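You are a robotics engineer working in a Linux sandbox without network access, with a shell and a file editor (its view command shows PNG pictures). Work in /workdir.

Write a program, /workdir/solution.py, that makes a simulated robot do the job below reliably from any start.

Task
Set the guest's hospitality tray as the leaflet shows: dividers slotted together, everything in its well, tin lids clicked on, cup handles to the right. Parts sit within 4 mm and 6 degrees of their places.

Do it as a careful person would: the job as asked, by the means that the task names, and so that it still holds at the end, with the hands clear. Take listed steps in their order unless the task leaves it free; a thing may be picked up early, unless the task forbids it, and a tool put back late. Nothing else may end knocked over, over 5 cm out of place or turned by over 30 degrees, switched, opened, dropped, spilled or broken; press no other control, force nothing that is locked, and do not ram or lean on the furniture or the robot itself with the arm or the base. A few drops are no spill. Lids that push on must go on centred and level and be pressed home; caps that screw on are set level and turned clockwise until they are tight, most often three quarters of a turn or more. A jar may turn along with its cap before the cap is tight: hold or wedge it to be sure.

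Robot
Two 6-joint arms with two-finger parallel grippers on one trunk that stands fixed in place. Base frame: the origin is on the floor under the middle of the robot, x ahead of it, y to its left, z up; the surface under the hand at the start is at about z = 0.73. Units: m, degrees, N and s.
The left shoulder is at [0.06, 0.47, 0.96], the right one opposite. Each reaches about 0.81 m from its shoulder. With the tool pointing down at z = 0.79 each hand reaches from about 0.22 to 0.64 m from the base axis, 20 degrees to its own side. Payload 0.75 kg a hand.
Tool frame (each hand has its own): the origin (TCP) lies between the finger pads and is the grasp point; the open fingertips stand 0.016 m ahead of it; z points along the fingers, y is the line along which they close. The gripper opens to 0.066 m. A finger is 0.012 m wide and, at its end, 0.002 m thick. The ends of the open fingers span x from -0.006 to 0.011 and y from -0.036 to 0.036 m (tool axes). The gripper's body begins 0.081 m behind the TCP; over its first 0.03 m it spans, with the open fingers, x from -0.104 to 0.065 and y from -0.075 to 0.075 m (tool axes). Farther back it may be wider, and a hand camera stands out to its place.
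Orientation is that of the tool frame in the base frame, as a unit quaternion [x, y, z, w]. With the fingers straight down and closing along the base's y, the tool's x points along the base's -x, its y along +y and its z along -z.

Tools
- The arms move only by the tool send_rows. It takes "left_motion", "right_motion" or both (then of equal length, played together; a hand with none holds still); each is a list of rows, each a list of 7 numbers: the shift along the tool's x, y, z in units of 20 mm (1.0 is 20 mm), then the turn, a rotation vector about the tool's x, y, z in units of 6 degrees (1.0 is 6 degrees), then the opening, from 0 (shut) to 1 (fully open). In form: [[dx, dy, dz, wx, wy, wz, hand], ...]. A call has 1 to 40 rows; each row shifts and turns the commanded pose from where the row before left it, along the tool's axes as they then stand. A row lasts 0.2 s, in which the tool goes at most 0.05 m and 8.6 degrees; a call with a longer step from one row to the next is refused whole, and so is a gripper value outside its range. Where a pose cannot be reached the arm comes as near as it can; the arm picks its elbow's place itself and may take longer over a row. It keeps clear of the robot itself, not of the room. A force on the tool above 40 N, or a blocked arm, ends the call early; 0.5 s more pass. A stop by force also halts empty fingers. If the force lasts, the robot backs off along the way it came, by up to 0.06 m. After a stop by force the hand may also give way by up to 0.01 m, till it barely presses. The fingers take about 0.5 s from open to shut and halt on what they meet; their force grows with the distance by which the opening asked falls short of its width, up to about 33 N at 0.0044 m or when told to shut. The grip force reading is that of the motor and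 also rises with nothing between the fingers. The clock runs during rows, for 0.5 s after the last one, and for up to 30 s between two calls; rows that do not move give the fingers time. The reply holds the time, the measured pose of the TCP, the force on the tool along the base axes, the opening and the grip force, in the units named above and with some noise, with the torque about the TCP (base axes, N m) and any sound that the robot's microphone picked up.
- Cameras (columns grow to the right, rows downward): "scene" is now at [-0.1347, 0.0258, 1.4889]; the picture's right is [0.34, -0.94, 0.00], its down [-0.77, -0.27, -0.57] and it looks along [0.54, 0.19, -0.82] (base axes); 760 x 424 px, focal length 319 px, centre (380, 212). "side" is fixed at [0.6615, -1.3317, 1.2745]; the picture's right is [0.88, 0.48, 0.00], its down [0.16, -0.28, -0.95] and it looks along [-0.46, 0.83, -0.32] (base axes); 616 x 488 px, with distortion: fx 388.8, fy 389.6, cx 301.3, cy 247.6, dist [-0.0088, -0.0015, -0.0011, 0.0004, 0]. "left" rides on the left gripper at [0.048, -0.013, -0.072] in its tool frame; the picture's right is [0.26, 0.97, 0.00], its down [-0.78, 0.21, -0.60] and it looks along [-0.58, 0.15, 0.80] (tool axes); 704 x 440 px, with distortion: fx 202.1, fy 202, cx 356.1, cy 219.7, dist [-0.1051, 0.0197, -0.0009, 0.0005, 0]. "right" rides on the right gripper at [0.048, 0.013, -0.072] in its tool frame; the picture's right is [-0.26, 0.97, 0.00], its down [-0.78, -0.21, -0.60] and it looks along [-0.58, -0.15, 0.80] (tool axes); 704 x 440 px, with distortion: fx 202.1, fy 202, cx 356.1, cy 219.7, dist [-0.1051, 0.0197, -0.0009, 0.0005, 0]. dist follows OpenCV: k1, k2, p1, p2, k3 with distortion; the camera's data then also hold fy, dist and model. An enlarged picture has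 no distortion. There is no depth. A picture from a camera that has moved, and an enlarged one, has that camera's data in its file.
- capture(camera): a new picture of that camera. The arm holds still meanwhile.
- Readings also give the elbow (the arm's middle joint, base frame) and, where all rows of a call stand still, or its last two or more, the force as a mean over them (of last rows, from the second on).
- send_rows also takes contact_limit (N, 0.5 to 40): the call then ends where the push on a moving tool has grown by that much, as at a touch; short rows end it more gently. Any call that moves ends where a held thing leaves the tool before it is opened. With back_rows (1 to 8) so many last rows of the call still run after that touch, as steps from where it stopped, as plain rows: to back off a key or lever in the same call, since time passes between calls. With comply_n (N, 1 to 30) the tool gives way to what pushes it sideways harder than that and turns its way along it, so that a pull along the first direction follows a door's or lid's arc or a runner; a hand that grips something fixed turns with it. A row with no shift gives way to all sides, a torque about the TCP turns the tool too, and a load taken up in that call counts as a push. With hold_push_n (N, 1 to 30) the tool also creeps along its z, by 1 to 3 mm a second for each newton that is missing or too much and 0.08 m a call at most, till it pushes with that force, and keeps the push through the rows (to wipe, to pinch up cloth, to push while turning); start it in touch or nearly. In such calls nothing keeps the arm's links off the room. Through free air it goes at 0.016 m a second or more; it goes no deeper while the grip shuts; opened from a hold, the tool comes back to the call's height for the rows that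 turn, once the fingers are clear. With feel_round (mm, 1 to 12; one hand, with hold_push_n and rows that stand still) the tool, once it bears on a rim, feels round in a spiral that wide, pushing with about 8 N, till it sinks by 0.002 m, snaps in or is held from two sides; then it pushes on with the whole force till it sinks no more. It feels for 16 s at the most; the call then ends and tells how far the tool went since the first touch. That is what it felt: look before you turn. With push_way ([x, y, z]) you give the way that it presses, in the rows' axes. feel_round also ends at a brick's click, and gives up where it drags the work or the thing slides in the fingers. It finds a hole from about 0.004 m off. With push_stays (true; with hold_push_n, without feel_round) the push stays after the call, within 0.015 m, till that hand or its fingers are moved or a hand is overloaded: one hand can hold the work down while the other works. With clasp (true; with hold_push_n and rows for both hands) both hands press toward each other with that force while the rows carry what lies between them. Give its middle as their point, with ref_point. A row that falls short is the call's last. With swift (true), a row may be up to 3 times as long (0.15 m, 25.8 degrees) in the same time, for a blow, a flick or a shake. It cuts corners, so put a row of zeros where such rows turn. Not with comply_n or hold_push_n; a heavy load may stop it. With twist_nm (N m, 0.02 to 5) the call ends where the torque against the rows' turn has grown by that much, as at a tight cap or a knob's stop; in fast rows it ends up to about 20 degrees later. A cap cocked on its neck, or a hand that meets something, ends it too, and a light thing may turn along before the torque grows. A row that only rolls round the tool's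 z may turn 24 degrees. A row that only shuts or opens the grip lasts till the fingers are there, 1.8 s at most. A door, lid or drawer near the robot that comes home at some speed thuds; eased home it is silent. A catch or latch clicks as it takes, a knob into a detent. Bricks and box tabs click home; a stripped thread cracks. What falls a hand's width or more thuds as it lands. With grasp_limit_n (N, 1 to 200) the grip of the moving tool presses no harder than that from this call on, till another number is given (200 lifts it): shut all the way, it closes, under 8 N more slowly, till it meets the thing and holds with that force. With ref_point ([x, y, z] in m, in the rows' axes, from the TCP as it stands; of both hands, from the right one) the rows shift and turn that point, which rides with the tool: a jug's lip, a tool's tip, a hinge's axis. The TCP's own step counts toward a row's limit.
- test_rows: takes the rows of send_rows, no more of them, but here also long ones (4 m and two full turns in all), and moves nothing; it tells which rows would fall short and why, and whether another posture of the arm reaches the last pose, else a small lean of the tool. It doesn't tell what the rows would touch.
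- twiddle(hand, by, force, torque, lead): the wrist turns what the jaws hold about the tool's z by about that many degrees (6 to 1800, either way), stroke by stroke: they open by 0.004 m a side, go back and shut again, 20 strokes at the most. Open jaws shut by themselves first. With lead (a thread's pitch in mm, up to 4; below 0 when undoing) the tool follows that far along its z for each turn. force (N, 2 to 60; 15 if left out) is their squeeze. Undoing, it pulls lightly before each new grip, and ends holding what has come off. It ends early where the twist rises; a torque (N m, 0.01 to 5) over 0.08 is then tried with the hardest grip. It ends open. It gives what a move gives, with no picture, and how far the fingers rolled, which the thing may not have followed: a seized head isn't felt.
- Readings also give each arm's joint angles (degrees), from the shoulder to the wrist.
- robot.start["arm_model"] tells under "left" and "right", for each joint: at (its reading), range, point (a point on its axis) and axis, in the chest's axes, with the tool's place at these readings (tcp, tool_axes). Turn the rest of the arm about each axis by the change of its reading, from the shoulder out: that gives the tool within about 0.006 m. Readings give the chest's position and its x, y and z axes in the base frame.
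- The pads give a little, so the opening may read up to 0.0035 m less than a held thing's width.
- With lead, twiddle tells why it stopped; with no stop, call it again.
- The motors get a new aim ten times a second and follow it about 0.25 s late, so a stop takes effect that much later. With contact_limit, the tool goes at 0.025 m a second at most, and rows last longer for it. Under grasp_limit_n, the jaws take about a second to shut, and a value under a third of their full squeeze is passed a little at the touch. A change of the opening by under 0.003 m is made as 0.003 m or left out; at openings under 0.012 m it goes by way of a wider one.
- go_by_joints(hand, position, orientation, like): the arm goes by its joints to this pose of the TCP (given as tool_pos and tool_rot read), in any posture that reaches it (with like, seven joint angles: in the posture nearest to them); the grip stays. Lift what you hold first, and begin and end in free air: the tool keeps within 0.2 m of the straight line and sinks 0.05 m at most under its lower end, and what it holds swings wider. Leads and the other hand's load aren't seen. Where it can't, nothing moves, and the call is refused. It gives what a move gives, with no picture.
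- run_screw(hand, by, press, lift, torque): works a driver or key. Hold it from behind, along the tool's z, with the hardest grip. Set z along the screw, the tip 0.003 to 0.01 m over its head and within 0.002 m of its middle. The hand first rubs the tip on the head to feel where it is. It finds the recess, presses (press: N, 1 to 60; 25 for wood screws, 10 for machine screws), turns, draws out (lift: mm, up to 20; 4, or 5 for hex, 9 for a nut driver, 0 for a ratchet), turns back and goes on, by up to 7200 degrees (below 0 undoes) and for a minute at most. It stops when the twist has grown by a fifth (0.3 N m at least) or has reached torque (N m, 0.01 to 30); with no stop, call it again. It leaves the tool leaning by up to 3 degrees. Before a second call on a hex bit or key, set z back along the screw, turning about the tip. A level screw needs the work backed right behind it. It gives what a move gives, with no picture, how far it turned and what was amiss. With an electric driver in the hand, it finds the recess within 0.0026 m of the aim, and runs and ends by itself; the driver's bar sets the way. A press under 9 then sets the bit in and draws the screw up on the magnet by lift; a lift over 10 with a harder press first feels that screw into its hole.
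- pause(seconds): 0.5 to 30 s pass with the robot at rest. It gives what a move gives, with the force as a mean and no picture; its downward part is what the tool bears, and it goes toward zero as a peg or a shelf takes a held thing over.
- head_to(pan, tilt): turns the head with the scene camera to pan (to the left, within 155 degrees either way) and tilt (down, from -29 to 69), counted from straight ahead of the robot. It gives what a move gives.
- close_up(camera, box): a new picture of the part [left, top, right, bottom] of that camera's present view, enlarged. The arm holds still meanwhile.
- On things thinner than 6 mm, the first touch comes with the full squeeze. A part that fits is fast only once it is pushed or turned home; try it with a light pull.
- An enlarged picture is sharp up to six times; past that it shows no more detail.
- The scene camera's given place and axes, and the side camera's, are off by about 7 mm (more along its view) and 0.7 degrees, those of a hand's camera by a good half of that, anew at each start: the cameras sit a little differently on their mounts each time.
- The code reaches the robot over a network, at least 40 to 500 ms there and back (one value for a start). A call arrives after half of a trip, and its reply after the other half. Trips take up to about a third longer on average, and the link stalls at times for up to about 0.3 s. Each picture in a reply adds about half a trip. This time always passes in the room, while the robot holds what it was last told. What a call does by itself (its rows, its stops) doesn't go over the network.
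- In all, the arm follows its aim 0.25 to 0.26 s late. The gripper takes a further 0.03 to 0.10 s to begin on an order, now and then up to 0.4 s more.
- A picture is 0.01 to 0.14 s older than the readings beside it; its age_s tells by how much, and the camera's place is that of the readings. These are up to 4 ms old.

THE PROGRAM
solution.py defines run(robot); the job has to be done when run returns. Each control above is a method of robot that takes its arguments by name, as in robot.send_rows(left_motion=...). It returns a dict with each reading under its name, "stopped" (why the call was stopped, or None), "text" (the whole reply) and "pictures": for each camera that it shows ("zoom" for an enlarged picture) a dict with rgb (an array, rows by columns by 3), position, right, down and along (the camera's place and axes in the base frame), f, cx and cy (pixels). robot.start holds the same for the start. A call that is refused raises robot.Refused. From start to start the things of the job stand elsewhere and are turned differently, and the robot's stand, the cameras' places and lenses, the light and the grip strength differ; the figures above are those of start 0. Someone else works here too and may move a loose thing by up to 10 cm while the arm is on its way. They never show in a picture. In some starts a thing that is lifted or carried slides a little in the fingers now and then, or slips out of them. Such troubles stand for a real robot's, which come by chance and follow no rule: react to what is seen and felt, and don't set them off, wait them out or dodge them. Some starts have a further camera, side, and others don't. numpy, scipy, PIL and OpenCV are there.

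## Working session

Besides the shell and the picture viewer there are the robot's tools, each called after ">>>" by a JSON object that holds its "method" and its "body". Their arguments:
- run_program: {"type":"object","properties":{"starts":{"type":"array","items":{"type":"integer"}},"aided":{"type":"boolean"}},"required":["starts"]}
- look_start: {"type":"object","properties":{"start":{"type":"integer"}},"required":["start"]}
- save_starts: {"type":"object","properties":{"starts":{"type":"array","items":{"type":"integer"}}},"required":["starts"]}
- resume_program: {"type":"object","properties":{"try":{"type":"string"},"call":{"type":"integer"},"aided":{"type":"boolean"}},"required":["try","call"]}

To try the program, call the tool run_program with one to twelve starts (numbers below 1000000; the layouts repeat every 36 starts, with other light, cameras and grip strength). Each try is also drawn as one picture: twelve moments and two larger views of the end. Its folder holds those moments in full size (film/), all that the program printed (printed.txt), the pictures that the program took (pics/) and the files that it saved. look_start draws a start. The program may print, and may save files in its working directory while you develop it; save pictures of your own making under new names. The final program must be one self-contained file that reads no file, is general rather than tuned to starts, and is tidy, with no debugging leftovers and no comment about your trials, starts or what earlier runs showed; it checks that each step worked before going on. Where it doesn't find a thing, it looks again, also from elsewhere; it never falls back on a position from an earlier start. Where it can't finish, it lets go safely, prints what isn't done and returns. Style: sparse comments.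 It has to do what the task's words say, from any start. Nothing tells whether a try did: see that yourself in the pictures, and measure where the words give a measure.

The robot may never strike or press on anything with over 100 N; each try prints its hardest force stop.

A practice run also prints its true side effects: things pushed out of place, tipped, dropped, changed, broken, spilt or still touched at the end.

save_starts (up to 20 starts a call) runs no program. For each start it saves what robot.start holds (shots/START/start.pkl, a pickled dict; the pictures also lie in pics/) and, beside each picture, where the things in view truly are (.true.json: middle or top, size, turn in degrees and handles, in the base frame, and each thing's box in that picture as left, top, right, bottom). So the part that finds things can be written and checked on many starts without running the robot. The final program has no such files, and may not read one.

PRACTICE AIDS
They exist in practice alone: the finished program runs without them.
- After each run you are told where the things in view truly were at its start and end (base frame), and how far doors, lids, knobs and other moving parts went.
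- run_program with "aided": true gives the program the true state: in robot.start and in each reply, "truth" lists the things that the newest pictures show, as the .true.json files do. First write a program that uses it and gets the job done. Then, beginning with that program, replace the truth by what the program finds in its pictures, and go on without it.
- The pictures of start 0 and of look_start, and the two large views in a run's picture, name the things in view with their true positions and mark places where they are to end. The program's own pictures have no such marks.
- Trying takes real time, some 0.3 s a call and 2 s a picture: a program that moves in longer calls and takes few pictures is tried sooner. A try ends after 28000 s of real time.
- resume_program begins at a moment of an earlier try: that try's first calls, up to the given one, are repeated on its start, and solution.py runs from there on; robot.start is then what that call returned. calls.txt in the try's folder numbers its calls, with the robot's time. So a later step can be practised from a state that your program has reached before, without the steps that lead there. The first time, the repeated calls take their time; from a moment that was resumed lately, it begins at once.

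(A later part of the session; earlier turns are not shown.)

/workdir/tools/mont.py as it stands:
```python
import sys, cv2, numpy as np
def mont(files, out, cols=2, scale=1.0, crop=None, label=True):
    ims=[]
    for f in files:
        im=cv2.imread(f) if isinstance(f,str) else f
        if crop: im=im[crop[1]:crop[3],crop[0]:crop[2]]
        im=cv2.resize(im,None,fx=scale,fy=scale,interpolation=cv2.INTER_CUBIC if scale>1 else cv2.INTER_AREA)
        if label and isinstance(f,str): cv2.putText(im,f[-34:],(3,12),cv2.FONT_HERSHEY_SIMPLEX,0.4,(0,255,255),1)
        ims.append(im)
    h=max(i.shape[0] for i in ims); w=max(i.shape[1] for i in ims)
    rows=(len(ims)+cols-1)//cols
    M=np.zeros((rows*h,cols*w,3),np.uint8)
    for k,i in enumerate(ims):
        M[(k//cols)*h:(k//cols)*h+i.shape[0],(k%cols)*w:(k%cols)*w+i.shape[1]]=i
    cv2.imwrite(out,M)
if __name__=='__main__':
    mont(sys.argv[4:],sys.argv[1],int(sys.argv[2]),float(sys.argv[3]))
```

View /workdir/view/a.png

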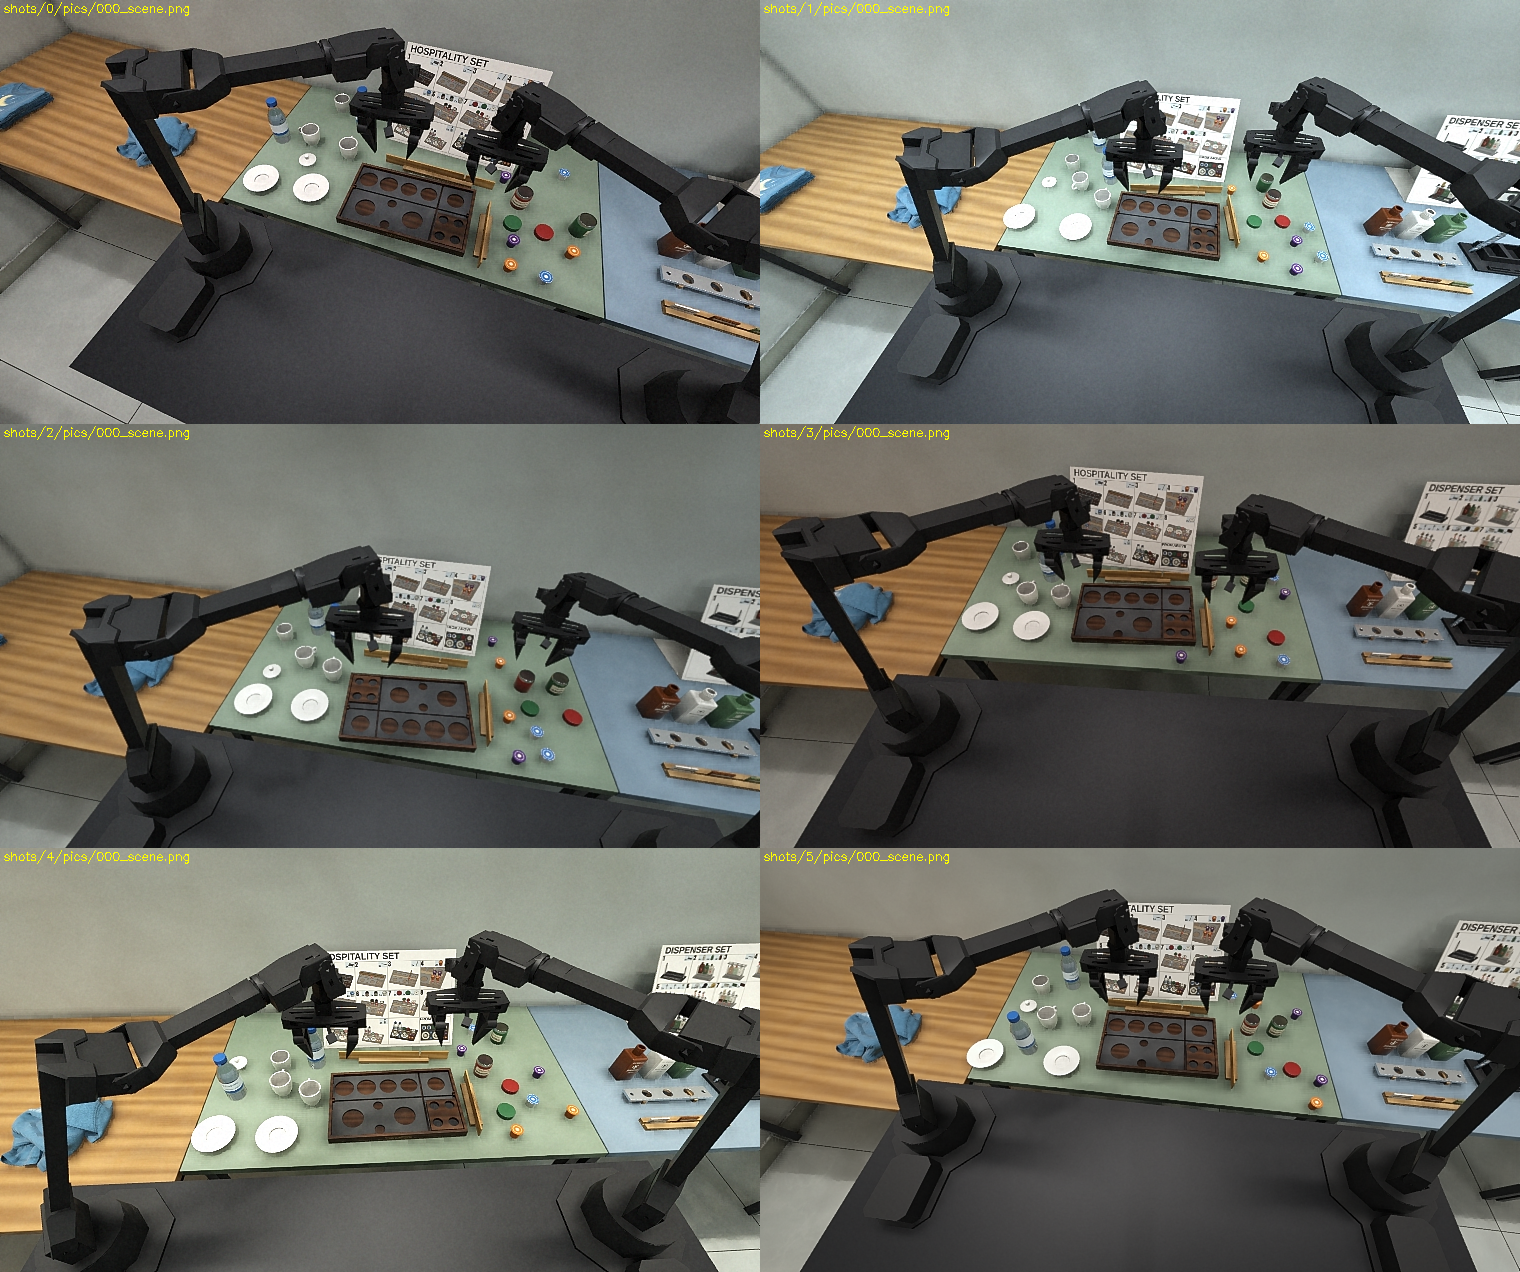

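View /workdir/view/b.png

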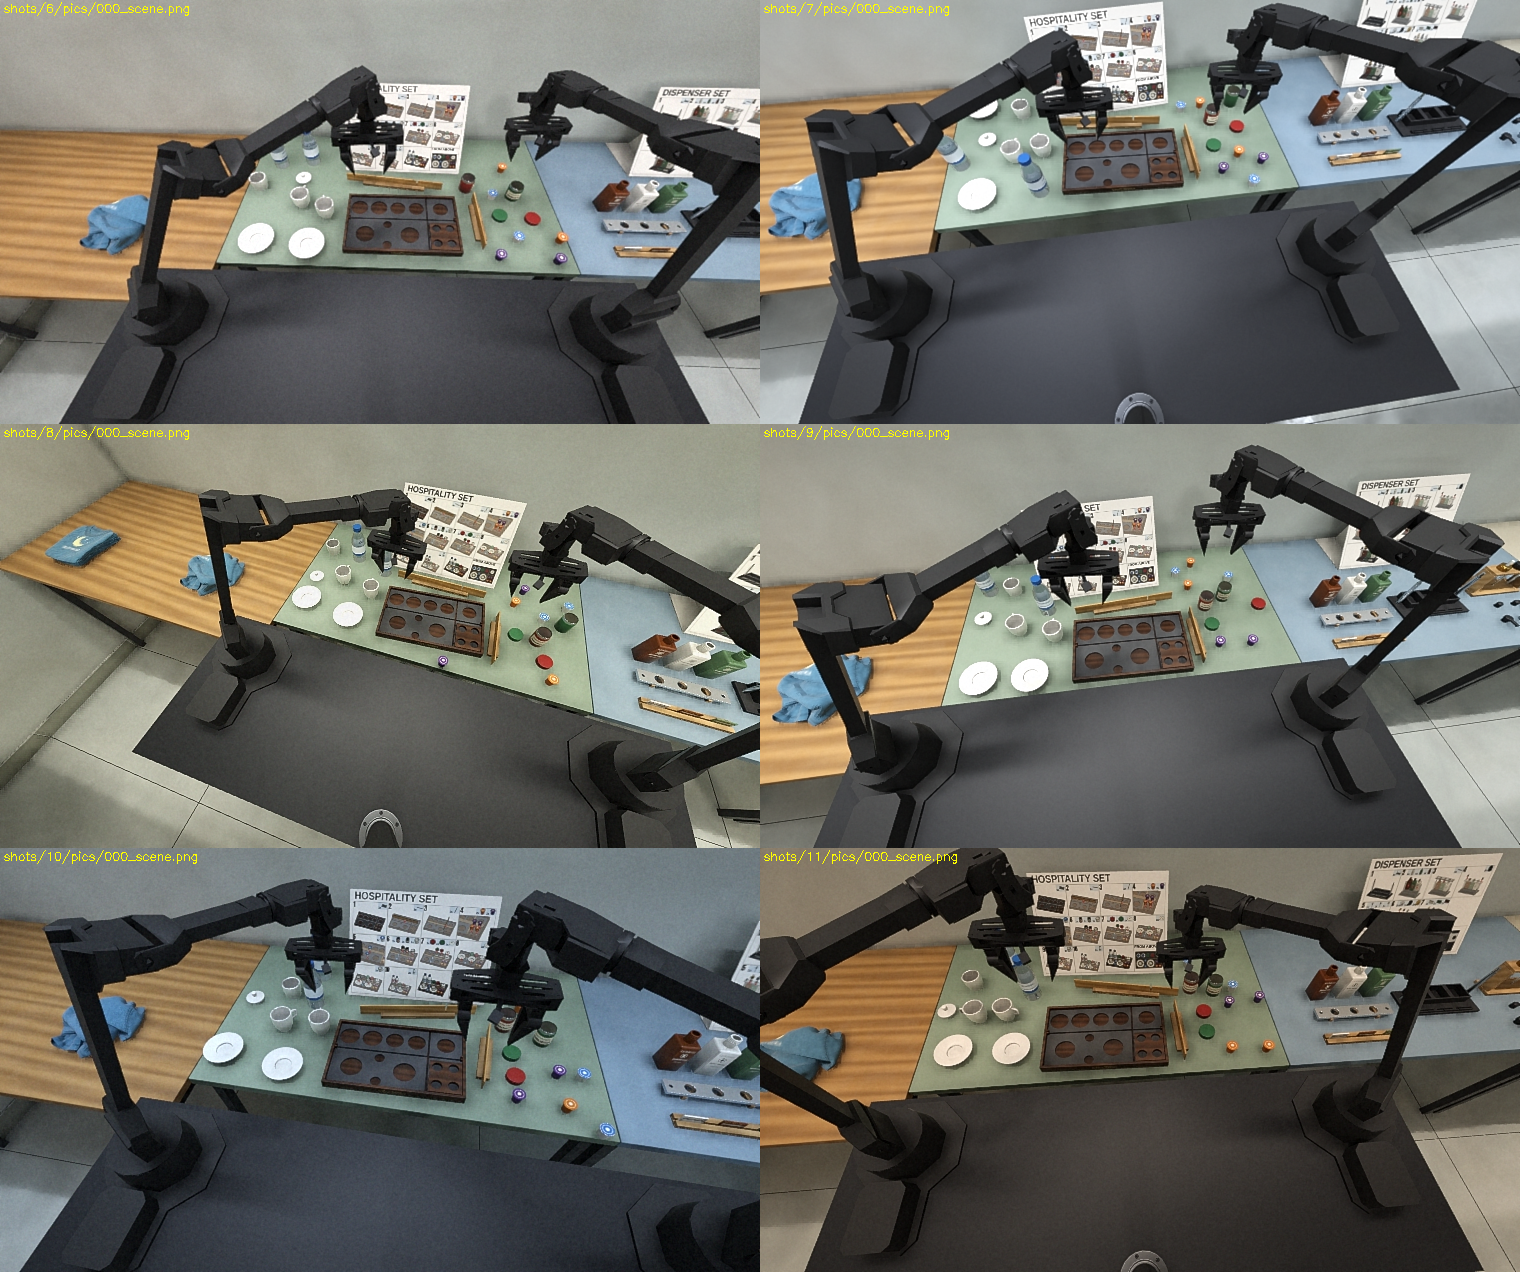

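```bash
cd /workdir; cat > tools/truth.py <<'EOF'
import json,glob,sys
def things(s):
    out=[]
    for f in sorted(glob.glob(f'/workdir/shots/{s}/pics/*.true.json')):
        for t in json.load(open(f))['things']:
            if not any(o['name']==t['name'] and o['centre']==t['centre'] for o in out): out.append(t)
    return out
if __name__=='__main__':
    for s in sys.argv[1:]:
        print('start',s)
        for t in sorted(things(s),key=lambda t:t['name']): print('  ',{k:v for k,v in t.items() if k!='box'})
EOF
python3 tools/truth.py 0 4
python3 - <<'EOF'
import sys; sys.path.insert(0,'tools')
from truth import things
import pickle
for s in range(36):
    T=things(s)
    d=pickle.load(open(f'shots/{s}/start.pkl','rb'))
    g=lambda n:[(t['centre'],t['yaw']) for t in T if t['name']==n]
    print(s,len(T),g('hospitality tray'),g('long divider'),g('short divider'),list(d['pictures']),d['head pan, tilt'],d['pictures']['scene']['f'])
EOF
```

```text
start 0
   {'name': 'breakfast tea tin', 'centre': [0.522, -0.18, 0.76], 'size': [0.048, 0.048, 0.06], 'yaw': -91.0, 'tilt': 0, 'foot_top_z': [0.73, 0.79]}
   {'name': 'coffee cup', 'centre': [0.546, 0.368, 0.758], 'size': [0.079, 0.058, 0.056], 'yaw': 7.0, 'tilt': 0, 'foot_top_z': [0.73, 0.786]}
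   {'name': 'green tea tin', 'centre': [0.481, -0.345, 0.76], 'size': [0.048, 0.048, 0.06], 'yaw': 2.0, 'tilt': 0, 'foot_top_z': [0.73, 0.79]}
   {'name': 'hospitality tray', 'centre': [0.397, 0.123, 0.743], 'size': [0.36, 0.22, 0.026], 'yaw': -88.0, 'tilt': 0, 'foot_top_z': [0.73, 0.756]}
   {'name': 'long divider', 'centre': [0.549, 0.072, 0.751], 'size': [0.342, 0.004, 0.034], 'yaw': -90.0, 'tilt': 0, 'foot_top_z': [0.734, 0.768]}
   {'name': 'mild coffee capsule', 'centre': [0.393, -0.325, 0.744], 'size': [0.032, 0.032, 0.029], 'yaw': 140.0, 'tilt': 0, 'foot_top_z': [0.73, 0.759]}
   {'name': 'mild coffee capsule', 'centre': [0.3, -0.175, 0.744], 'size': [0.032, 0.032, 0.029], 'yaw': -131.0, 'tilt': 0, 'foot_top_z': [0.73, 0.759]}
   {'name': 'milk portion', 'centre': [0.296, -0.261, 0.743], 'size': [0.032, 0.032, 0.027], 'yaw': 46.0, 'tilt': 0, 'foot_top_z': [0.73, 0.757]}
   {'name': 'milk portion', 'centre': [0.671, -0.296, 0.743], 'size': [0.032, 0.032, 0.027], 'yaw': -144.0, 'tilt': 0, 'foot_top_z': [0.73, 0.757]}
   {'name': 'saucer', 'centre': [0.361, 0.416, 0.74], 'size': [0.107, 0.107, 0.02], 'yaw': -95.0, 'tilt': 0, 'foot_top_z': [0.73, 0.75]}
   {'name': 'saucer', 'centre': [0.342, 0.577, 0.74], 'size': [0.107, 0.107, 0.02], 'yaw': 46.0, 'tilt': 0, 'foot_top_z': [0.73, 0.75]}
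   {'name': 'short divider', 'centre': [0.374, -0.099, 0.751], 'size': [0.202, 0.004, 0.034], 'yaw': 2.0, 'tilt': 0, 'foot_top_z': [0.734, 0.768]}
   {'name': 'strong coffee capsule', 'centre': [0.376, -0.175, 0.744], 'size': [0.032, 0.032, 0.029], 'yaw': -10.0, 'tilt': 0, 'foot_top_z': [0.73, 0.759]}
   {'name': 'strong coffee capsule', 'centre': [0.597, -0.127, 0.744], 'size': [0.032, 0.032, 0.029], 'yaw': 77.0, 'tilt': 0, 'foot_top_z': [0.73, 0.759]}
   {'name': 'sugar bowl', 'centre': [0.752, 0.483, 0.753], 'size': [0.056, 0.055, 0.046], 'yaw': -11.0, 'tilt': 0, 'foot_top_z': [0.73, 0.776]}
   {'name': 'sugar bowl lid', 'centre': [0.467, 0.484, 0.744], 'size': [0.056, 0.056, 0.028], 'yaw': -96.0, 'tilt': 0, 'foot_top_z': [0.73, 0.758]}
start 4
   {'name': 'breakfast tea tin', 'centre': [0.527, -0.351, 0.76], 'size': [0.048, 0.048, 0.06], 'yaw': -89.0, 'tilt': 0, 'foot_top_z': [0.73, 0.79]}
   {'name': 'coffee cup', 'centre': [0.455, 0.157, 0.758], 'size': [0.079, 0.058, 0.056], 'yaw': 9.0, 'tilt': 0, 'foot_top_z': [0.73, 0.786]}
   {'name': 'green tea tin', 'centre': [0.669, -0.443, 0.76], 'size': [0.048, 0.048, 0.06], 'yaw': -164.0, 'tilt': 0, 'foot_top_z': [0.73, 0.79]}
   {'name': 'hospitality tray', 'centre': [0.418, -0.076, 0.743], 'size': [0.36, 0.22, 0.026], 'yaw': -89.0, 'tilt': 0, 'foot_top_z': [0.73, 0.756]}
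   {'name': 'long divider', 'centre': [0.594, -0.087, 0.751], 'size': [0.342, 0.004, 0.034], 'yaw': -92.0, 'tilt': 0, 'foot_top_z': [0.734, 0.768]}
   {'name': 'mild coffee capsule', 'centre': [0.362, -0.555, 0.744], 'size': [0.032, 0.032, 0.029], 'yaw': 20.0, 'tilt': 0, 'foot_top_z': [0.73, 0.759]}
   {'name': 'mild coffee capsule', 'centre': [0.309, -0.384, 0.744], 'size': [0.032, 0.032, 0.029], 'yaw': 93.0, 'tilt': 0, 'foot_top_z': [0.73, 0.759]}
   {'name': 'milk portion', 'centre': [0.403, -0.46, 0.743], 'size': [0.032, 0.032, 0.027], 'yaw': -5.0, 'tilt': 0, 'foot_top_z': [0.73, 0.757]}
   {'name': 'milk portion', 'centre': [0.706, -0.365, 0.743], 'size': [0.032, 0.032, 0.027], 'yaw': 58.0, 'tilt': 0, 'foot_top_z': [0.73, 0.757]}
   {'name': 'saucer', 'centre': [0.331, 0.235, 0.74], 'size': [0.107, 0.107, 0.02], 'yaw': -90.0, 'tilt': 0, 'foot_top_z': [0.73, 0.75]}
   {'name': 'saucer', 'centre': [0.339, 0.397, 0.74], 'size': [0.107, 0.107, 0.02], 'yaw': 29.0, 'tilt': 0, 'foot_top_z': [0.73, 0.75]}
   {'name': 'short divider', 'centre': [0.409, -0.292, 0.751], 'size': [0.202, 0.004, 0.034], 'yaw': -1.0, 'tilt': 0, 'foot_top_z': [0.734, 0.768]}
   {'name': 'strong coffee capsule', 'centre': [0.506, -0.517, 0.744], 'size': [0.032, 0.032, 0.029], 'yaw': 43.0, 'tilt': 0, 'foot_top_z': [0.73, 0.759]}
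   {'name': 'strong coffee capsule', 'centre': [0.608, -0.305, 0.744], 'size': [0.032, 0.032, 0.029], 'yaw': 171.0, 'tilt': 0, 'foot_top_z': [0.73, 0.759]}
   {'name': 'sugar bowl', 'centre': [0.579, 0.259, 0.753], 'size': [0.056, 0.055, 0.046], 'yaw': 8.0, 'tilt': 0, 'foot_top_z': [0.73, 0.776]}
   {'name': 'sugar bowl lid', 'centre': [0.593, 0.399, 0.744], 'size': [0.056, 0.056, 0.028], 'yaw': -140.0, 'tilt': 0, 'foot_top_z': [0.73, 0.758]}
0 16 [([0.397, 0.123, 0.743], -88.0)] [([0.549, 0.072, 0.751], -90.0)] [([0.374, -0.099, 0.751], 2.0)] ['scene', 'right', 'left', 'side'] [19.6, 55.0] 319.1
1 16 [([0.412, 0.018, 0.743], -91.0)] [([0.571, -0.002, 0.751], -83.0)] [([0.455, -0.205, 0.751], 7.0)] ['scene', 'right', 'left', 'side'] [8.8, 53.1] 267.5
2 16 [([0.385, 0.016, 0.743], 95.0)] [([0.578, 0.011, 0.751], -89.0)] [([0.411, -0.208, 0.751], -2.0)] ['scene', 'right', 'left', 'side'] [9.1, 43.8] 307.7
3 16 [([0.482, 0.066, 0.743], -88.0)] [([0.64, 0.07, 0.751], -89.0)] [([0.447, -0.153, 0.751], 2.0)] ['scene', 'right', 'left', 'side'] [4.5, 54.2] 314.3
4 16 [([0.418, -0.076, 0.743], -89.0)] [([0.594, -0.087, 0.751], -92.0)] [([0.409, -0.292, 0.751], -1.0)] ['scene', 'right', 'left', 'side'] [-3.0, 46.8] 331.6
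5 16 [([0.436, 0.009, 0.743], -89.0)] [([0.583, 0.025, 0.751], -90.0)] [([0.402, -0.214, 0.751], -1.0)] ['scene', 'right', 'left', 'side'] [5.7, 55.6] 299.1
6 16 [([0.401, -0.045, 0.743], -90.0)] [([0.577, -0.017, 0.751], -97.0)] [([0.418, -0.289, 0.751], 1.0)] ['scene', 'right', 'left', 'side'] [2.1, 52.1] 283.8
7 16 [([0.462, -0.035, 0.743], -93.0)] [([0.628, -0.011, 0.751], -96.0)] [([0.463, -0.257, 0.751], 0.0)] ['scene', 'right', 'left', 'side'] [-8.2, 60.1] 299.6
8 16 [([0.424, 0.014, 0.743], -86.0)] [([0.594, 0.017, 0.751], -91.0)] [([0.413, -0.207, 0.751], 0.0)] ['scene', 'right', 'left', 'side'] [17.9, 57.7] 256.8
9 16 [([0.352, -0.043, 0.743], -91.0)] [([0.523, -0.04, 0.751], -85.0)] [([0.363, -0.257, 0.751], 0.0)] ['scene', 'right', 'left', 'side'] [-7.2, 54.3] 282.7
10 16 [([0.445, 0.077, 0.743], -88.0)] [([0.628, 0.041, 0.751], -81.0)] [([0.489, -0.156, 0.751], -5.0)] ['scene', 'right', 'left', 'side'] [9.9, 52.6] 344.6
11 16 [([0.386, 0.066, 0.743], -91.0)] [([0.564, -0.006, 0.751], -101.0)] [([0.388, -0.157, 0.751], 1.0)] ['scene', 'right', 'left', 'side'] [-4.4, 60.3] 301.6
12 16 [([0.413, 0.025, 0.743], -90.0)] [([0.584, -0.01, 0.751], -90.0)] [([0.368, -0.208, 0.751], 4.0)] ['scene', 'right', 'left', 'side'] [11.5, 46.8] 298.0
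13 16 [([0.361, 0.018, 0.743], -91.0)] [([0.535, 0.005, 0.751], -79.0)] [([0.363, -0.207, 0.751], 0.0)] ['scene', 'right', 'left', 'side'] [16.9, 48.1] 275.0
14 16 [([0.43, 0.118, 0.743], -92.0)] [([0.593, 0.179, 0.751], -88.0)] [([0.416, -0.1, 0.751], -3.0)] ['scene', 'right', 'left', 'side'] [23.7, 58.9] 261.1
15 16 [([0.413, 0.025, 0.743], -90.0)] [([0.58, 0.037, 0.751], -88.0)] [([0.427, -0.2, 0.751], -6.0)] ['scene', 'right', 'left', 'side'] [12.1, 57.7] 297.2
16 16 [([0.34, -0.089, 0.743], -90.0)] [([0.546, -0.111, 0.751], -91.0)] [([0.356, -0.304, 0.751], 0.0)] ['scene', 'right', 'left', 'side'] [-18.6, 51.1] 258.8
17 16 [([0.4, -0.036, 0.743], -94.0)] [([0.572, -0.017, 0.751], -93.0)] [([0.439, -0.304, 0.751], -7.0)] ['scene', 'right', 'left', 'side'] [-9.0, 49.6] 343.2
18 16 [([0.458, 0.067, 0.743], -88.0)] [([0.643, 0.059, 0.751], -86.0)] [([0.452, -0.157, 0.751], 4.0)] ['scene', 'right', 'left', 'side'] [4.2, 41.3] 259.8
19 16 [([0.375, 0.078, 0.743], -89.0)] [([0.553, 0.089, 0.751], -77.0)] [([0.412, -0.155, 0.751], 4.0)] ['scene', 'right', 'left', 'side'] [9.2, 42.2] 278.6
20 16 [([0.457, -0.038, 0.743], -87.0)] [([0.63, 0.021, 0.751], -96.0)] [([0.467, -0.262, 0.751], 1.0)] ['scene', 'right', 'left', 'side'] [10.5, 42.2] 297.7
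21 16 [([0.374, -0.029, 0.743], -92.0)] [([0.536, 0.0, 0.751], -85.0)] [([0.362, -0.256, 0.751], 8.0)] ['scene', 'right', 'left', 'side'] [1.8, 57.0] 297.4
22 16 [([0.415, 0.026, 0.743], -92.0)] [([0.588, 0.037, 0.751], -89.0)] [([0.368, -0.219, 0.751], -20.0)] ['scene', 'right', 'left', 'side'] [-7.1, 57.9] 266.2
23 16 [([0.473, -0.025, 0.743], -93.0)] [([0.639, -0.027, 0.751], -91.0)] [([0.463, -0.257, 0.751], 0.0)] ['scene', 'right', 'left', 'side'] [-10.5, 50.9] 302.3
24 16 [([0.363, 0.005, 0.743], -91.0)] [([0.545, 0.023, 0.751], -87.0)] [([0.429, -0.21, 0.751], -2.0)] ['scene', 'right', 'left', 'side'] [-0.8, 45.2] 350.9
25 16 [([0.429, -0.087, 0.743], -93.0)] [([0.583, -0.075, 0.751], -90.0)] [([0.413, -0.307, 0.751], 0.0)] ['scene', 'right', 'left', 'side'] [-15.5, 47.0] 275.5
26 16 [([0.41, 0.019, 0.743], -91.0)] [([0.572, 0.091, 0.751], -89.0)] [([0.426, -0.22, 0.751], -4.0)] ['scene', 'right', 'left', 'side'] [7.8, 48.0] 346.4
27 16 [([0.427, 0.014, 0.743], -87.0)] [([0.593, -0.022, 0.751], -89.0)] [([0.415, -0.21, 0.751], -2.0)] ['scene', 'right', 'left', 'side'] [-2.3, 47.8] 335.6
28 16 [([0.402, 0.011, 0.743], -92.0)] [([0.59, 0.004, 0.751], -96.0)] [([0.368, -0.209, 0.751], -2.0)] ['scene', 'right', 'left', 'side'] [-4.6, 58.6] 294.5
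29 16 [([0.391, 0.117, 0.743], -90.0)] [([0.559, 0.063, 0.751], -93.0)] [([0.386, -0.103, 0.751], -2.0)] ['scene', 'right', 'left', 'side'] [4.4, 58.1] 261.4
30 16 [([0.433, -0.089, 0.743], -88.0)] [([0.594, -0.12, 0.751], -88.0)] [([0.413, -0.307, 0.751], 0.0)] ['scene', 'right', 'left', 'side'] [-14.0, 60.7] 289.4
31 16 [([0.415, -0.078, 0.743], -91.0)] [([0.59, 0.044, 0.751], -90.0)] [([0.432, -0.302, 0.751], 6.0)] ['scene', 'right', 'left', 'side'] [1.2, 45.7] 342.6
32 16 [([0.468, 0.009, 0.743], -89.0)] [([0.617, 0.03, 0.751], -92.0)] [([0.468, -0.211, 0.751], 1.0)] ['scene', 'right', 'left', 'side'] [-1.8, 41.8] 318.1
33 16 [([0.414, 0.069, 0.743], -90.0)] [([0.558, 0.125, 0.751], -90.0)] [([0.464, -0.149, 0.751], 5.0)] ['scene', 'right', 'left', 'side'] [9.8, 45.1] 269.3
34 16 [([0.463, 0.075, 0.743], -90.0)] [([0.633, 0.075, 0.751], -90.0)] [([0.419, -0.149, 0.751], 0.0)] ['scene', 'right', 'left', 'side'] [-3.0, 50.5] 334.6
35 16 [([0.458, 0.02, 0.743], -93.0)] [([0.625, 0.02, 0.751], -88.0)] [([0.445, -0.21, 0.751], -1.0)] ['scene', 'right', 'left', 'side'] [12.3, 52.4] 330.2
```

```bash
cd /workdir; cat > solution.py <<'EOF'
import numpy as np, cv2, pickle
def save(name, pic):
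    cv2.imwrite(name+'.png', cv2.cvtColor(pic['rgb'], cv2.COLOR_RGB2BGR))
def run(robot):
    r = robot.send_rows(left_motion=[[0,1.5,-0.3,0,0,0,1]]*12, right_motion=[[0,-1.5,-0.3,0,0,0,1]]*12)
    print(r['text']); print(r.keys(), r['pictures'].keys())
    r = robot.head_to(pan=5, tilt=45)
    print(r['text']); print(r.keys(), r['pictures'].keys())
    r = robot.capture(camera='scene')
    print(r['text']); print(r.keys(), r['pictures'].keys())
    p = r['pictures']['scene']
    def proj(P):
        d=np.array(P)-p['position']; z=d@p['along']
        return p['cx']+p['f']*(d@p['right'])/z, p['cy']+p['f']*(d@p['down'])/z
    for P in [(0.75,0.1,0.88),(0.75,0.2,0.95),(0.75,0.0,0.95),(0.7,0.2,0.8),(0.7,0.0,0.8),(0.4,0.12,0.74),(0.4,-0.2,0.74),(0.45,0.45,0.74),(0.55,0.07,0.74)]:
        u,v=proj(P)
        w=90 if P==(0.75,0.1,0.88) else 63
        r = robot.close_up(camera='scene', box=[int(u-w),int(v-w*0.7),int(u+w),int(v+w*0.7)])
        z=r['pictures']['zoom']
        print({k:(v.shape if k=='rgb' else v) for k,v in z.items()}, r['clock'] if 'clock' in r else None)
EOF
```

```text
(no output)
```

>>> {"method": "run_program", "body": {"starts": [4], "aided": true}}

```text
start 4: the program ran to its end; ended at 7 s after 12 calls; force stops 0; side effects: none; picture: runs/003_start4/film.png
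truly, at the start (base frame, m): hospitality tray middle [0.418, -0.076, 0.743], turned -89.0 degrees; long divider middle [0.594, -0.087, 0.751], turned -92.0 degrees; short divider middle [0.409, -0.292, 0.751], turned -1.0 degrees; strong coffee capsule middle [0.506, -0.517, 0.744], turned 43.0 degrees; strong coffee capsule middle [0.608, -0.305, 0.744], turned 171.0 degrees; mild coffee capsule middle [0.362, -0.555, 0.744], turned 20.0 degrees; mild coffee capsule middle [0.309, -0.384, 0.744], turned 93.0 degrees; milk portion middle [0.403, -0.46, 0.743], turned -5.0 degrees; milk portion middle [0.706, -0.365, 0.743], turned 58.0 degrees; green tea tin middle [0.669, -0.443, 0.76], turned -164.0 degrees; breakfast tea tin middle [0.527, -0.351, 0.76], turned -89.0 degrees; sugar bowl middle [0.579, 0.259, 0.753], turned 8.0 degrees; sugar bowl lid middle [0.593, 0.399, 0.744], turned -140.0 degrees; saucer middle [0.331, 0.235, 0.74], turned -90.0 degrees; coffee cup middle [0.455, 0.157, 0.758], turned 9.0 degrees; saucer middle [0.339, 0.397, 0.74], turned 29.0 degrees
truly, at the end (base frame, m): hospitality tray middle [0.418, -0.076, 0.743], turned -89.0 degrees; long divider middle [0.594, -0.087, 0.751], turned -92.0 degrees; short divider middle [0.409, -0.292, 0.751], turned -1.0 degrees; strong coffee capsule middle [0.506, -0.517, 0.744], turned 43.0 degrees; strong coffee capsule middle [0.608, -0.305, 0.744], turned 171.0 degrees; mild coffee capsule middle [0.362, -0.555, 0.744], turned 20.0 degrees; mild coffee capsule middle [0.309, -0.384, 0.744], turned 93.0 degrees; milk portion middle [0.403, -0.46, 0.743], turned -5.0 degrees; milk portion middle [0.706, -0.365, 0.743], turned 58.0 degrees; green tea tin middle [0.669, -0.443, 0.76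], turned -164.0 degrees; breakfast tea tin middle [0.527, -0.351, 0.76], turned -89.0 degrees; sugar bowl middle [0.579, 0.259, 0.753], turned 8.0 degrees; sugar bowl lid middle [0.593, 0.399, 0.744], turned -140.0 degrees; saucer middle [0.331, 0.235, 0.74], turned -90.0 degrees; coffee cup middle [0.455, 0.157, 0.758], turned 9.0 degrees; saucer middle [0.339, 0.397, 0.74], turned 29.0 degrees
', 'pictures']) dict_keys([])
taken
dict_keys(['stopped', 'text', 'taken', 'truth', 'pictures']) dict_keys(['scene'])
{'position': array([-0.1202,  0.0075,  1.5033]), 'right': array([ 0.0866, -0.9962,  0.    ]), 'down': array([-0.7048, -0.0613, -0.7067]), 'along': array([ 0.7041,  0.0612, -0.7075]), 'f': 1116.0, 'cx': 400.2, 'cy': 400.4, 'age_s': 0.095, 'rgb': (424, 760, 3)} None
{'position': array([-0.1202,  0.0075,  1.5033]), 'right': array([ 0.0866, -0.9962,  0.    ]), 'down': array([-0.7048, -0.0613, -0.7068]), 'along': array([ 0.7041,  0.0612, -0.7075]), 'f': 1597.9, 'cx': 563.1, 'cy': 583.0, 'age_s': 0.115, 'rgb': (424, 760, 3)} None
{'position': array([-0.1202,  0.0075,  1.5033]), 'right': array([ 0.0866, -0.9962,  0.    ]), 'down': array([-0.7048, -0.0613, -0.7068]), 'along': array([ 0.7041,  0.0612, -0.7075]), 'f': 1597.9, 'cx': 249.9, 'cy': 568.5, 'age_s': 0.113, 'rgb': (424, 760, 3)} None
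{'position': array([-0.1202,  0.0075,  1.5033]), 'right': array([ 0.0866, -0.9962,  0.    ]), 'down': array([-0.7048, -0.0613, -0.7068]), 'along': array([ 0.7041,  0.0612, -0.7075]), 'f': 1597.9, 'cx': 558.3, 'cy': 351.7, 'age_s': 0.1, 'rgb': (424, 760, 3)} None
{'position': array([-0.1202,  0.0075,  1.5033]), 'right': array([ 0.0866, -0.9962,  0.    ]), 'down': array([-0.7048, -0.0613, -0.7068]), 'along': array([ 0.7041,  0.0612, -0.7075]), 'f': 1597.9, 'cx': 264.4, 'cy': 332.5, 'age_s': 0.097, 'rgb': (424, 760, 3)} None
{'position': array([-0.1202,  0.0075,  1.5033]), 'right': array([ 0.0866, -0.9962,  0.    ]), 'down': array([-0.7048, -0.0613, -0.7068]), 'along': array([ 0.7041,  0.0612, -0.7075]), 'f': 1597.9, 'cx': 500.5, 'cy': -77.1, 'age_s': 0.118, 'rgb': (424, 760, 3)} None
{'position': array([-0.1202,  0.0075,  1.5033]), 'right': array([ 0.0866, -0.9962,  0.    ]), 'down': array([-0.7048, -0.0613, -0.7068]), 'along': array([ 0.7041,  0.0612, -0.7075]), 'f': 1597.9, 'cx': -68.1, 'cy': -115.6, 'age_s': 0.115, 'rgb': (424, 760, 3)} None
{'position': array([-0.1202,  0.0075,  1.5033]), 'right': array([ 0.0866, -0.9962,  0.    ]), 'down': array([-0.7048, -0.0613, -0.7068]), 'along': array([ 0.7041,  0.0612, -0.7075]), 'f': 1597.9, 'cx': 1030.5, 'cy': 33.7, 'age_s': 0.103, 'rgb': (424, 760, 3)} None
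{'position': array([-0.1202,  0.0075,  1.5033]), 'right': array([ 0.0866, -0.9962,  0.    ]), 'down': array([-0.7048, -0.0613, -0.7068]), 'along': array([ 0.7041,  0.0612, -0.7075]), 'f': 1597.9, 'cx': 389.6, 'cy': 115.6, 'age_s': 0.1, 'rgb': (424, 760, 3)} None
```

```bash
cd /workdir; ls -R runs/003_start4; cat runs/003_start4/printed.txt | cut -c1-600 | head -60; cat runs/003_start4/calls.txt
```

```text
runs/003_start4:
calls.txt
film
film.png
pics
printed.txt
solution.py

runs/003_start4/film:
00_0s.png
01_0s.png
02_0s.png
03_4s.png
04_4s.png
05_4s.png
06_4s.png
07_4s.png
08_4s.png
09_7s.png
10_7s.png
11_7s.png

runs/003_start4/pics:
000_left.json
000_left.png
000_right.json
000_right.png
000_scene.json
000_scene.png
000_side.json
000_side.png
003_scene.json
003_scene.png
004_zoom.json
004_zoom.png
005_zoom.json
005_zoom.png
006_zoom.json
006_zoom.png
007_zoom.json
007_zoom.png
008_zoom.json
008_zoom.png
009_zoom.json
009_zoom.png
010_zoom.json
010_zoom.png
011_zoom.json
011_zoom.png
012_zoom.json
012_zoom.png
clock: 3.0
left_tool_pos: [0.3498, 0.4306, 1.1024]
left_tool_rot: [0.001, 1.0, -0.001, -0.007]
left_wrist_force: [6.6, -1.1, 0.5]
left_ft_torque: [-0.02, -0.21, 0.03]
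left_gripper_width: 0.066
left_grip_force: 0.1
left_joint angles: [7.6, -11.7, 0.0, 94.7, 0.2, 97.8, 7.5]
left_elbow: [0.058, 0.4698, 1.2659]
right_tool_pos: [0.372, -0.552, 1.1081]
right_tool_rot: [-0.003, 1.0, 0.003, -0.003]
right_wrist_force: [-7.0, 1.7, -5.2]
right_ft_torque: [-0.11, -0.22, -0.02]
right_gripper_width: 0.066
right_grip_force: 0.0
right_joint angles: [-14.9, -6.1, 0.0, 87.8, 0.2, 98.8, -15.2]
right_elbow: [0.087, -0.4772, 1.2651]
left joints allow a turn about the tool's z of: [180.0, -160.0]
right joints allow a turn about the tool's z of: [190.0, -160.0]
chest position: [-0.0, -0.0001, 0.9599]
chest axes: [[1.0, 0.0, 0.0], [0.0, 1.0, 0.0], [0.0, 0.0, 1.0]]
head pan, tilt: [-3.0, 46.8]
dict_keys(['stopped', 'text', 'clock', 'left_tool_pos', 'left_tool_rot', 'left_wrist_force', 'left_ft_torque', 'left_gripper_width', 'left_grip_force', 'left_joint angles', 'left_elbow', 'right_tool_pos', 'right_tool_rot', 'right_wrist_force', 'right_ft_torque', 'right_gripper_width', 'right_grip_force', 'right_joint angles', 'right_elbow', "left joints allow a turn about the tool's z of", "right joints allow a turn about the tool's z of", 'chest position', 'chest axes', 'head pan, tilt', 'truth', 'pictures']) dict_keys([])
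clock: 4.2
left_tool_pos: [0.3495, 0.432, 1.1027]
left_tool_rot: [0.0, 1.0, -0.001, -0.008]
left_wrist_force: [5.5, -1.2, 1.7]
left_ft_torque: [0.0, -0.23, 0.05]
left_gripper_width: 0.066
left_grip_force: 0.0
left_joint angles: [7.3, -11.8, 0.0, 94.8, 0.2, 97.9, 7.3]
left_elbow: [0.0571, 0.4701, 1.2659]
right_tool_pos: [0.3721, -0.5534, 1.109]
right_tool_rot: [-0.002, 1.0, 0.003, -0.003]
right_wrist_force: [-7.4, 2.9, -6.7]
right_ft_torque: [-0.1, -0.22, -0.02]
right_gripper_width: 0.066
right_grip_force: 0.1
right_joint angles: [-15.1, -6.0, 0.0, 87.5, 0.2, 98.9, -15.3]
right_elbow: [0.087, -0.4772, 1.2651]
chest position: [-0.0, -0.0001, 0.9599]
chest axes: [[1.0, 0.0, 0.0], [0.0, 1.0, 0.0], [0.0, 0.0, 1.0]]
head pan, tilt: [5.0, 45.0]
dict_keys(['stopped', 'text', 'clock', 'left_tool_pos', 'left_tool_rot', 'left_wrist_force', 'left_ft_torque', 'left_gripper_width', 'left_grip_force', 'left_joint angles', 'left_elbow', 'right_tool_pos', 'right_tool_rot', 'right_wrist_force', 'right_ft_torque', 'right_gripper_width', 'right_grip_force', 'right_joint angles', 'right_elbow', 'chest position', 'chest axes', 'head pan, tilt', 'truth', 'pictures']) dict_keys([])
taken
dict_keys(['stopped', 'text', 'taken', 'truth', 'pictures']) dict_keys(['scene'])
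{'position': array([-0.1202,  0.0075,  1.5033]), 'right': array([ 0.0866, -0.9962,  0.    ]), 'down': array([-0.7048, -0.0613, -0.7067]), 'along': array([ 0.7041,  0.0612, -0.7075]), 'f': 1116.0, 'cx': 400.2, 'cy': 400.4, 'age_s': 0.095, 'rgb': (424, 760, 3)} None
{'position': array([-0.1202,  0.0075,  1.5033]), 'right': array([ 0.0866, -0.9962,  0.    ]), 'down': array([-0.7048, -0.0613, -0.7068]), 'along': array([ 0.7041,  0.0612, -0.7075]), 'f': 1597.9, 'cx': 563.1, 'cy': 583.0, 'age_s': 0.115, 'rgb': (424, 760, 3)} None
{'position': array([-0.1202,  0.0075,  1.5033]), 'right': array([ 0.0866, -0.9962,  0.    ]), 'down': array([-0.7048, -0.0613, -0.7068]), 'along': array([ 0.7041,  0.0612, -0.7075]), 'f': 1597.9, 'cx': 249.9, 'cy': 568.5, 'age_s': 0.113, 'rgb': (424, 760, 3)} None
{'position': array([-0.1202,  0.0075,  1.5033]), 'right': array([ 0.0866, -0.9962,  0.    ]), 'down': array([-0.7048, -0.0613, -0.7068]), 'along': array([ 0.7041,  0.0612, -0.7075]), 'f': 1597.9, 'cx': 558.3, 'cy': 351.7, 'age_s': 0.1, 'rgb': (424, 760, 3)} None
{'position': array([-0.1202,  0.0075,  1.5033]), 'right': array([ 0.0866, -0.9962,  0.    ]), 'down': array([-0.7048, -0.0613, -0.7068]), 'along': array([ 0.7041,  0.0612, -0.7075]), 'f': 1597.9, 'cx': 264.4, 'cy': 332.5, 'age_s': 0.097, 'rgb': (424, 760, 3)} None
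{'position': array([-0.1202,  0.0075,  1.5033]), 'right': array([ 0.0866, -0.9962,  0.    ]), 'down': array([-0.7048, -0.0613, -0.7068]), 'along': array([ 0.7041,  0.0612, -0.7075]), 'f': 1597.9, 'cx': 500.5, 'cy': -77.1, 'age_s': 0.118, 'rgb': (424, 760, 3)} None
{'position': array([-0.1202,  0.0075,  1.5033]), 'right': array([ 0.0866, -0.9962,  0.    ]), 'down': array([-0.7048, -0.0613, -0.7068]), 'along': array([ 0.7041,  0.0612, -0.7075]), 'f': 1597.9, 'cx': -68.1, 'cy': -115.6, 'age_s': 0.115, 'rgb': (424, 760, 3)} None
{'position': array([-0.1202,  0.0075,  1.5033]), 'right': array([ 0.0866, -0.9962,  0.    ]), 'down': array([-0.7048, -0.0613, -0.7068]), 'along': array([ 0.7041,  0.0612, -0.7075]), 'f': 1597.9, 'cx': 1030.5, 'cy': 33.7, 'age_s': 0.103, 'rgb': (424, 760, 3)} None
{'position': array([-0.1202,  0.0075,  1.5033]), 'right': array([ 0.0866, -0.9962,  0.    ]), 'down': array([-0.7048, -0.0613, -0.7068]), 'along': array([ 0.7041,  0.0612, -0.7075]), 'f': 1597.9, 'cx': 389.6, 'cy': 115.6, 'age_s': 0.1, 'rgb': (424, 760, 3)} None
1 3.0 s send_rows
2 4.2 s head_to
3 4.4 s capture
4 4.6 s close_up
5 4.8 s close_up
6 5.1 s close_up
7 5.3 s close_up
8 5.5 s close_up
9 5.7 s close_up
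10 6.0 s close_up
11 6.2 s close_up
12 6.4 s close_up
```

```bash
cd /workdir; python3 tools/mont.py view/a.png 2 1.3 runs/003_start4/pics/00{5,6,7,8}_zoom.png;  python3 tools/mont.py view/b.png 2 1.3 runs/003_start4/pics/0{09,10,11,12}_zoom.png; python3 tools/mont.py view/c.png 1 2 runs/003_start4/pics/004_zoom.png
```

```text
(no output)
```

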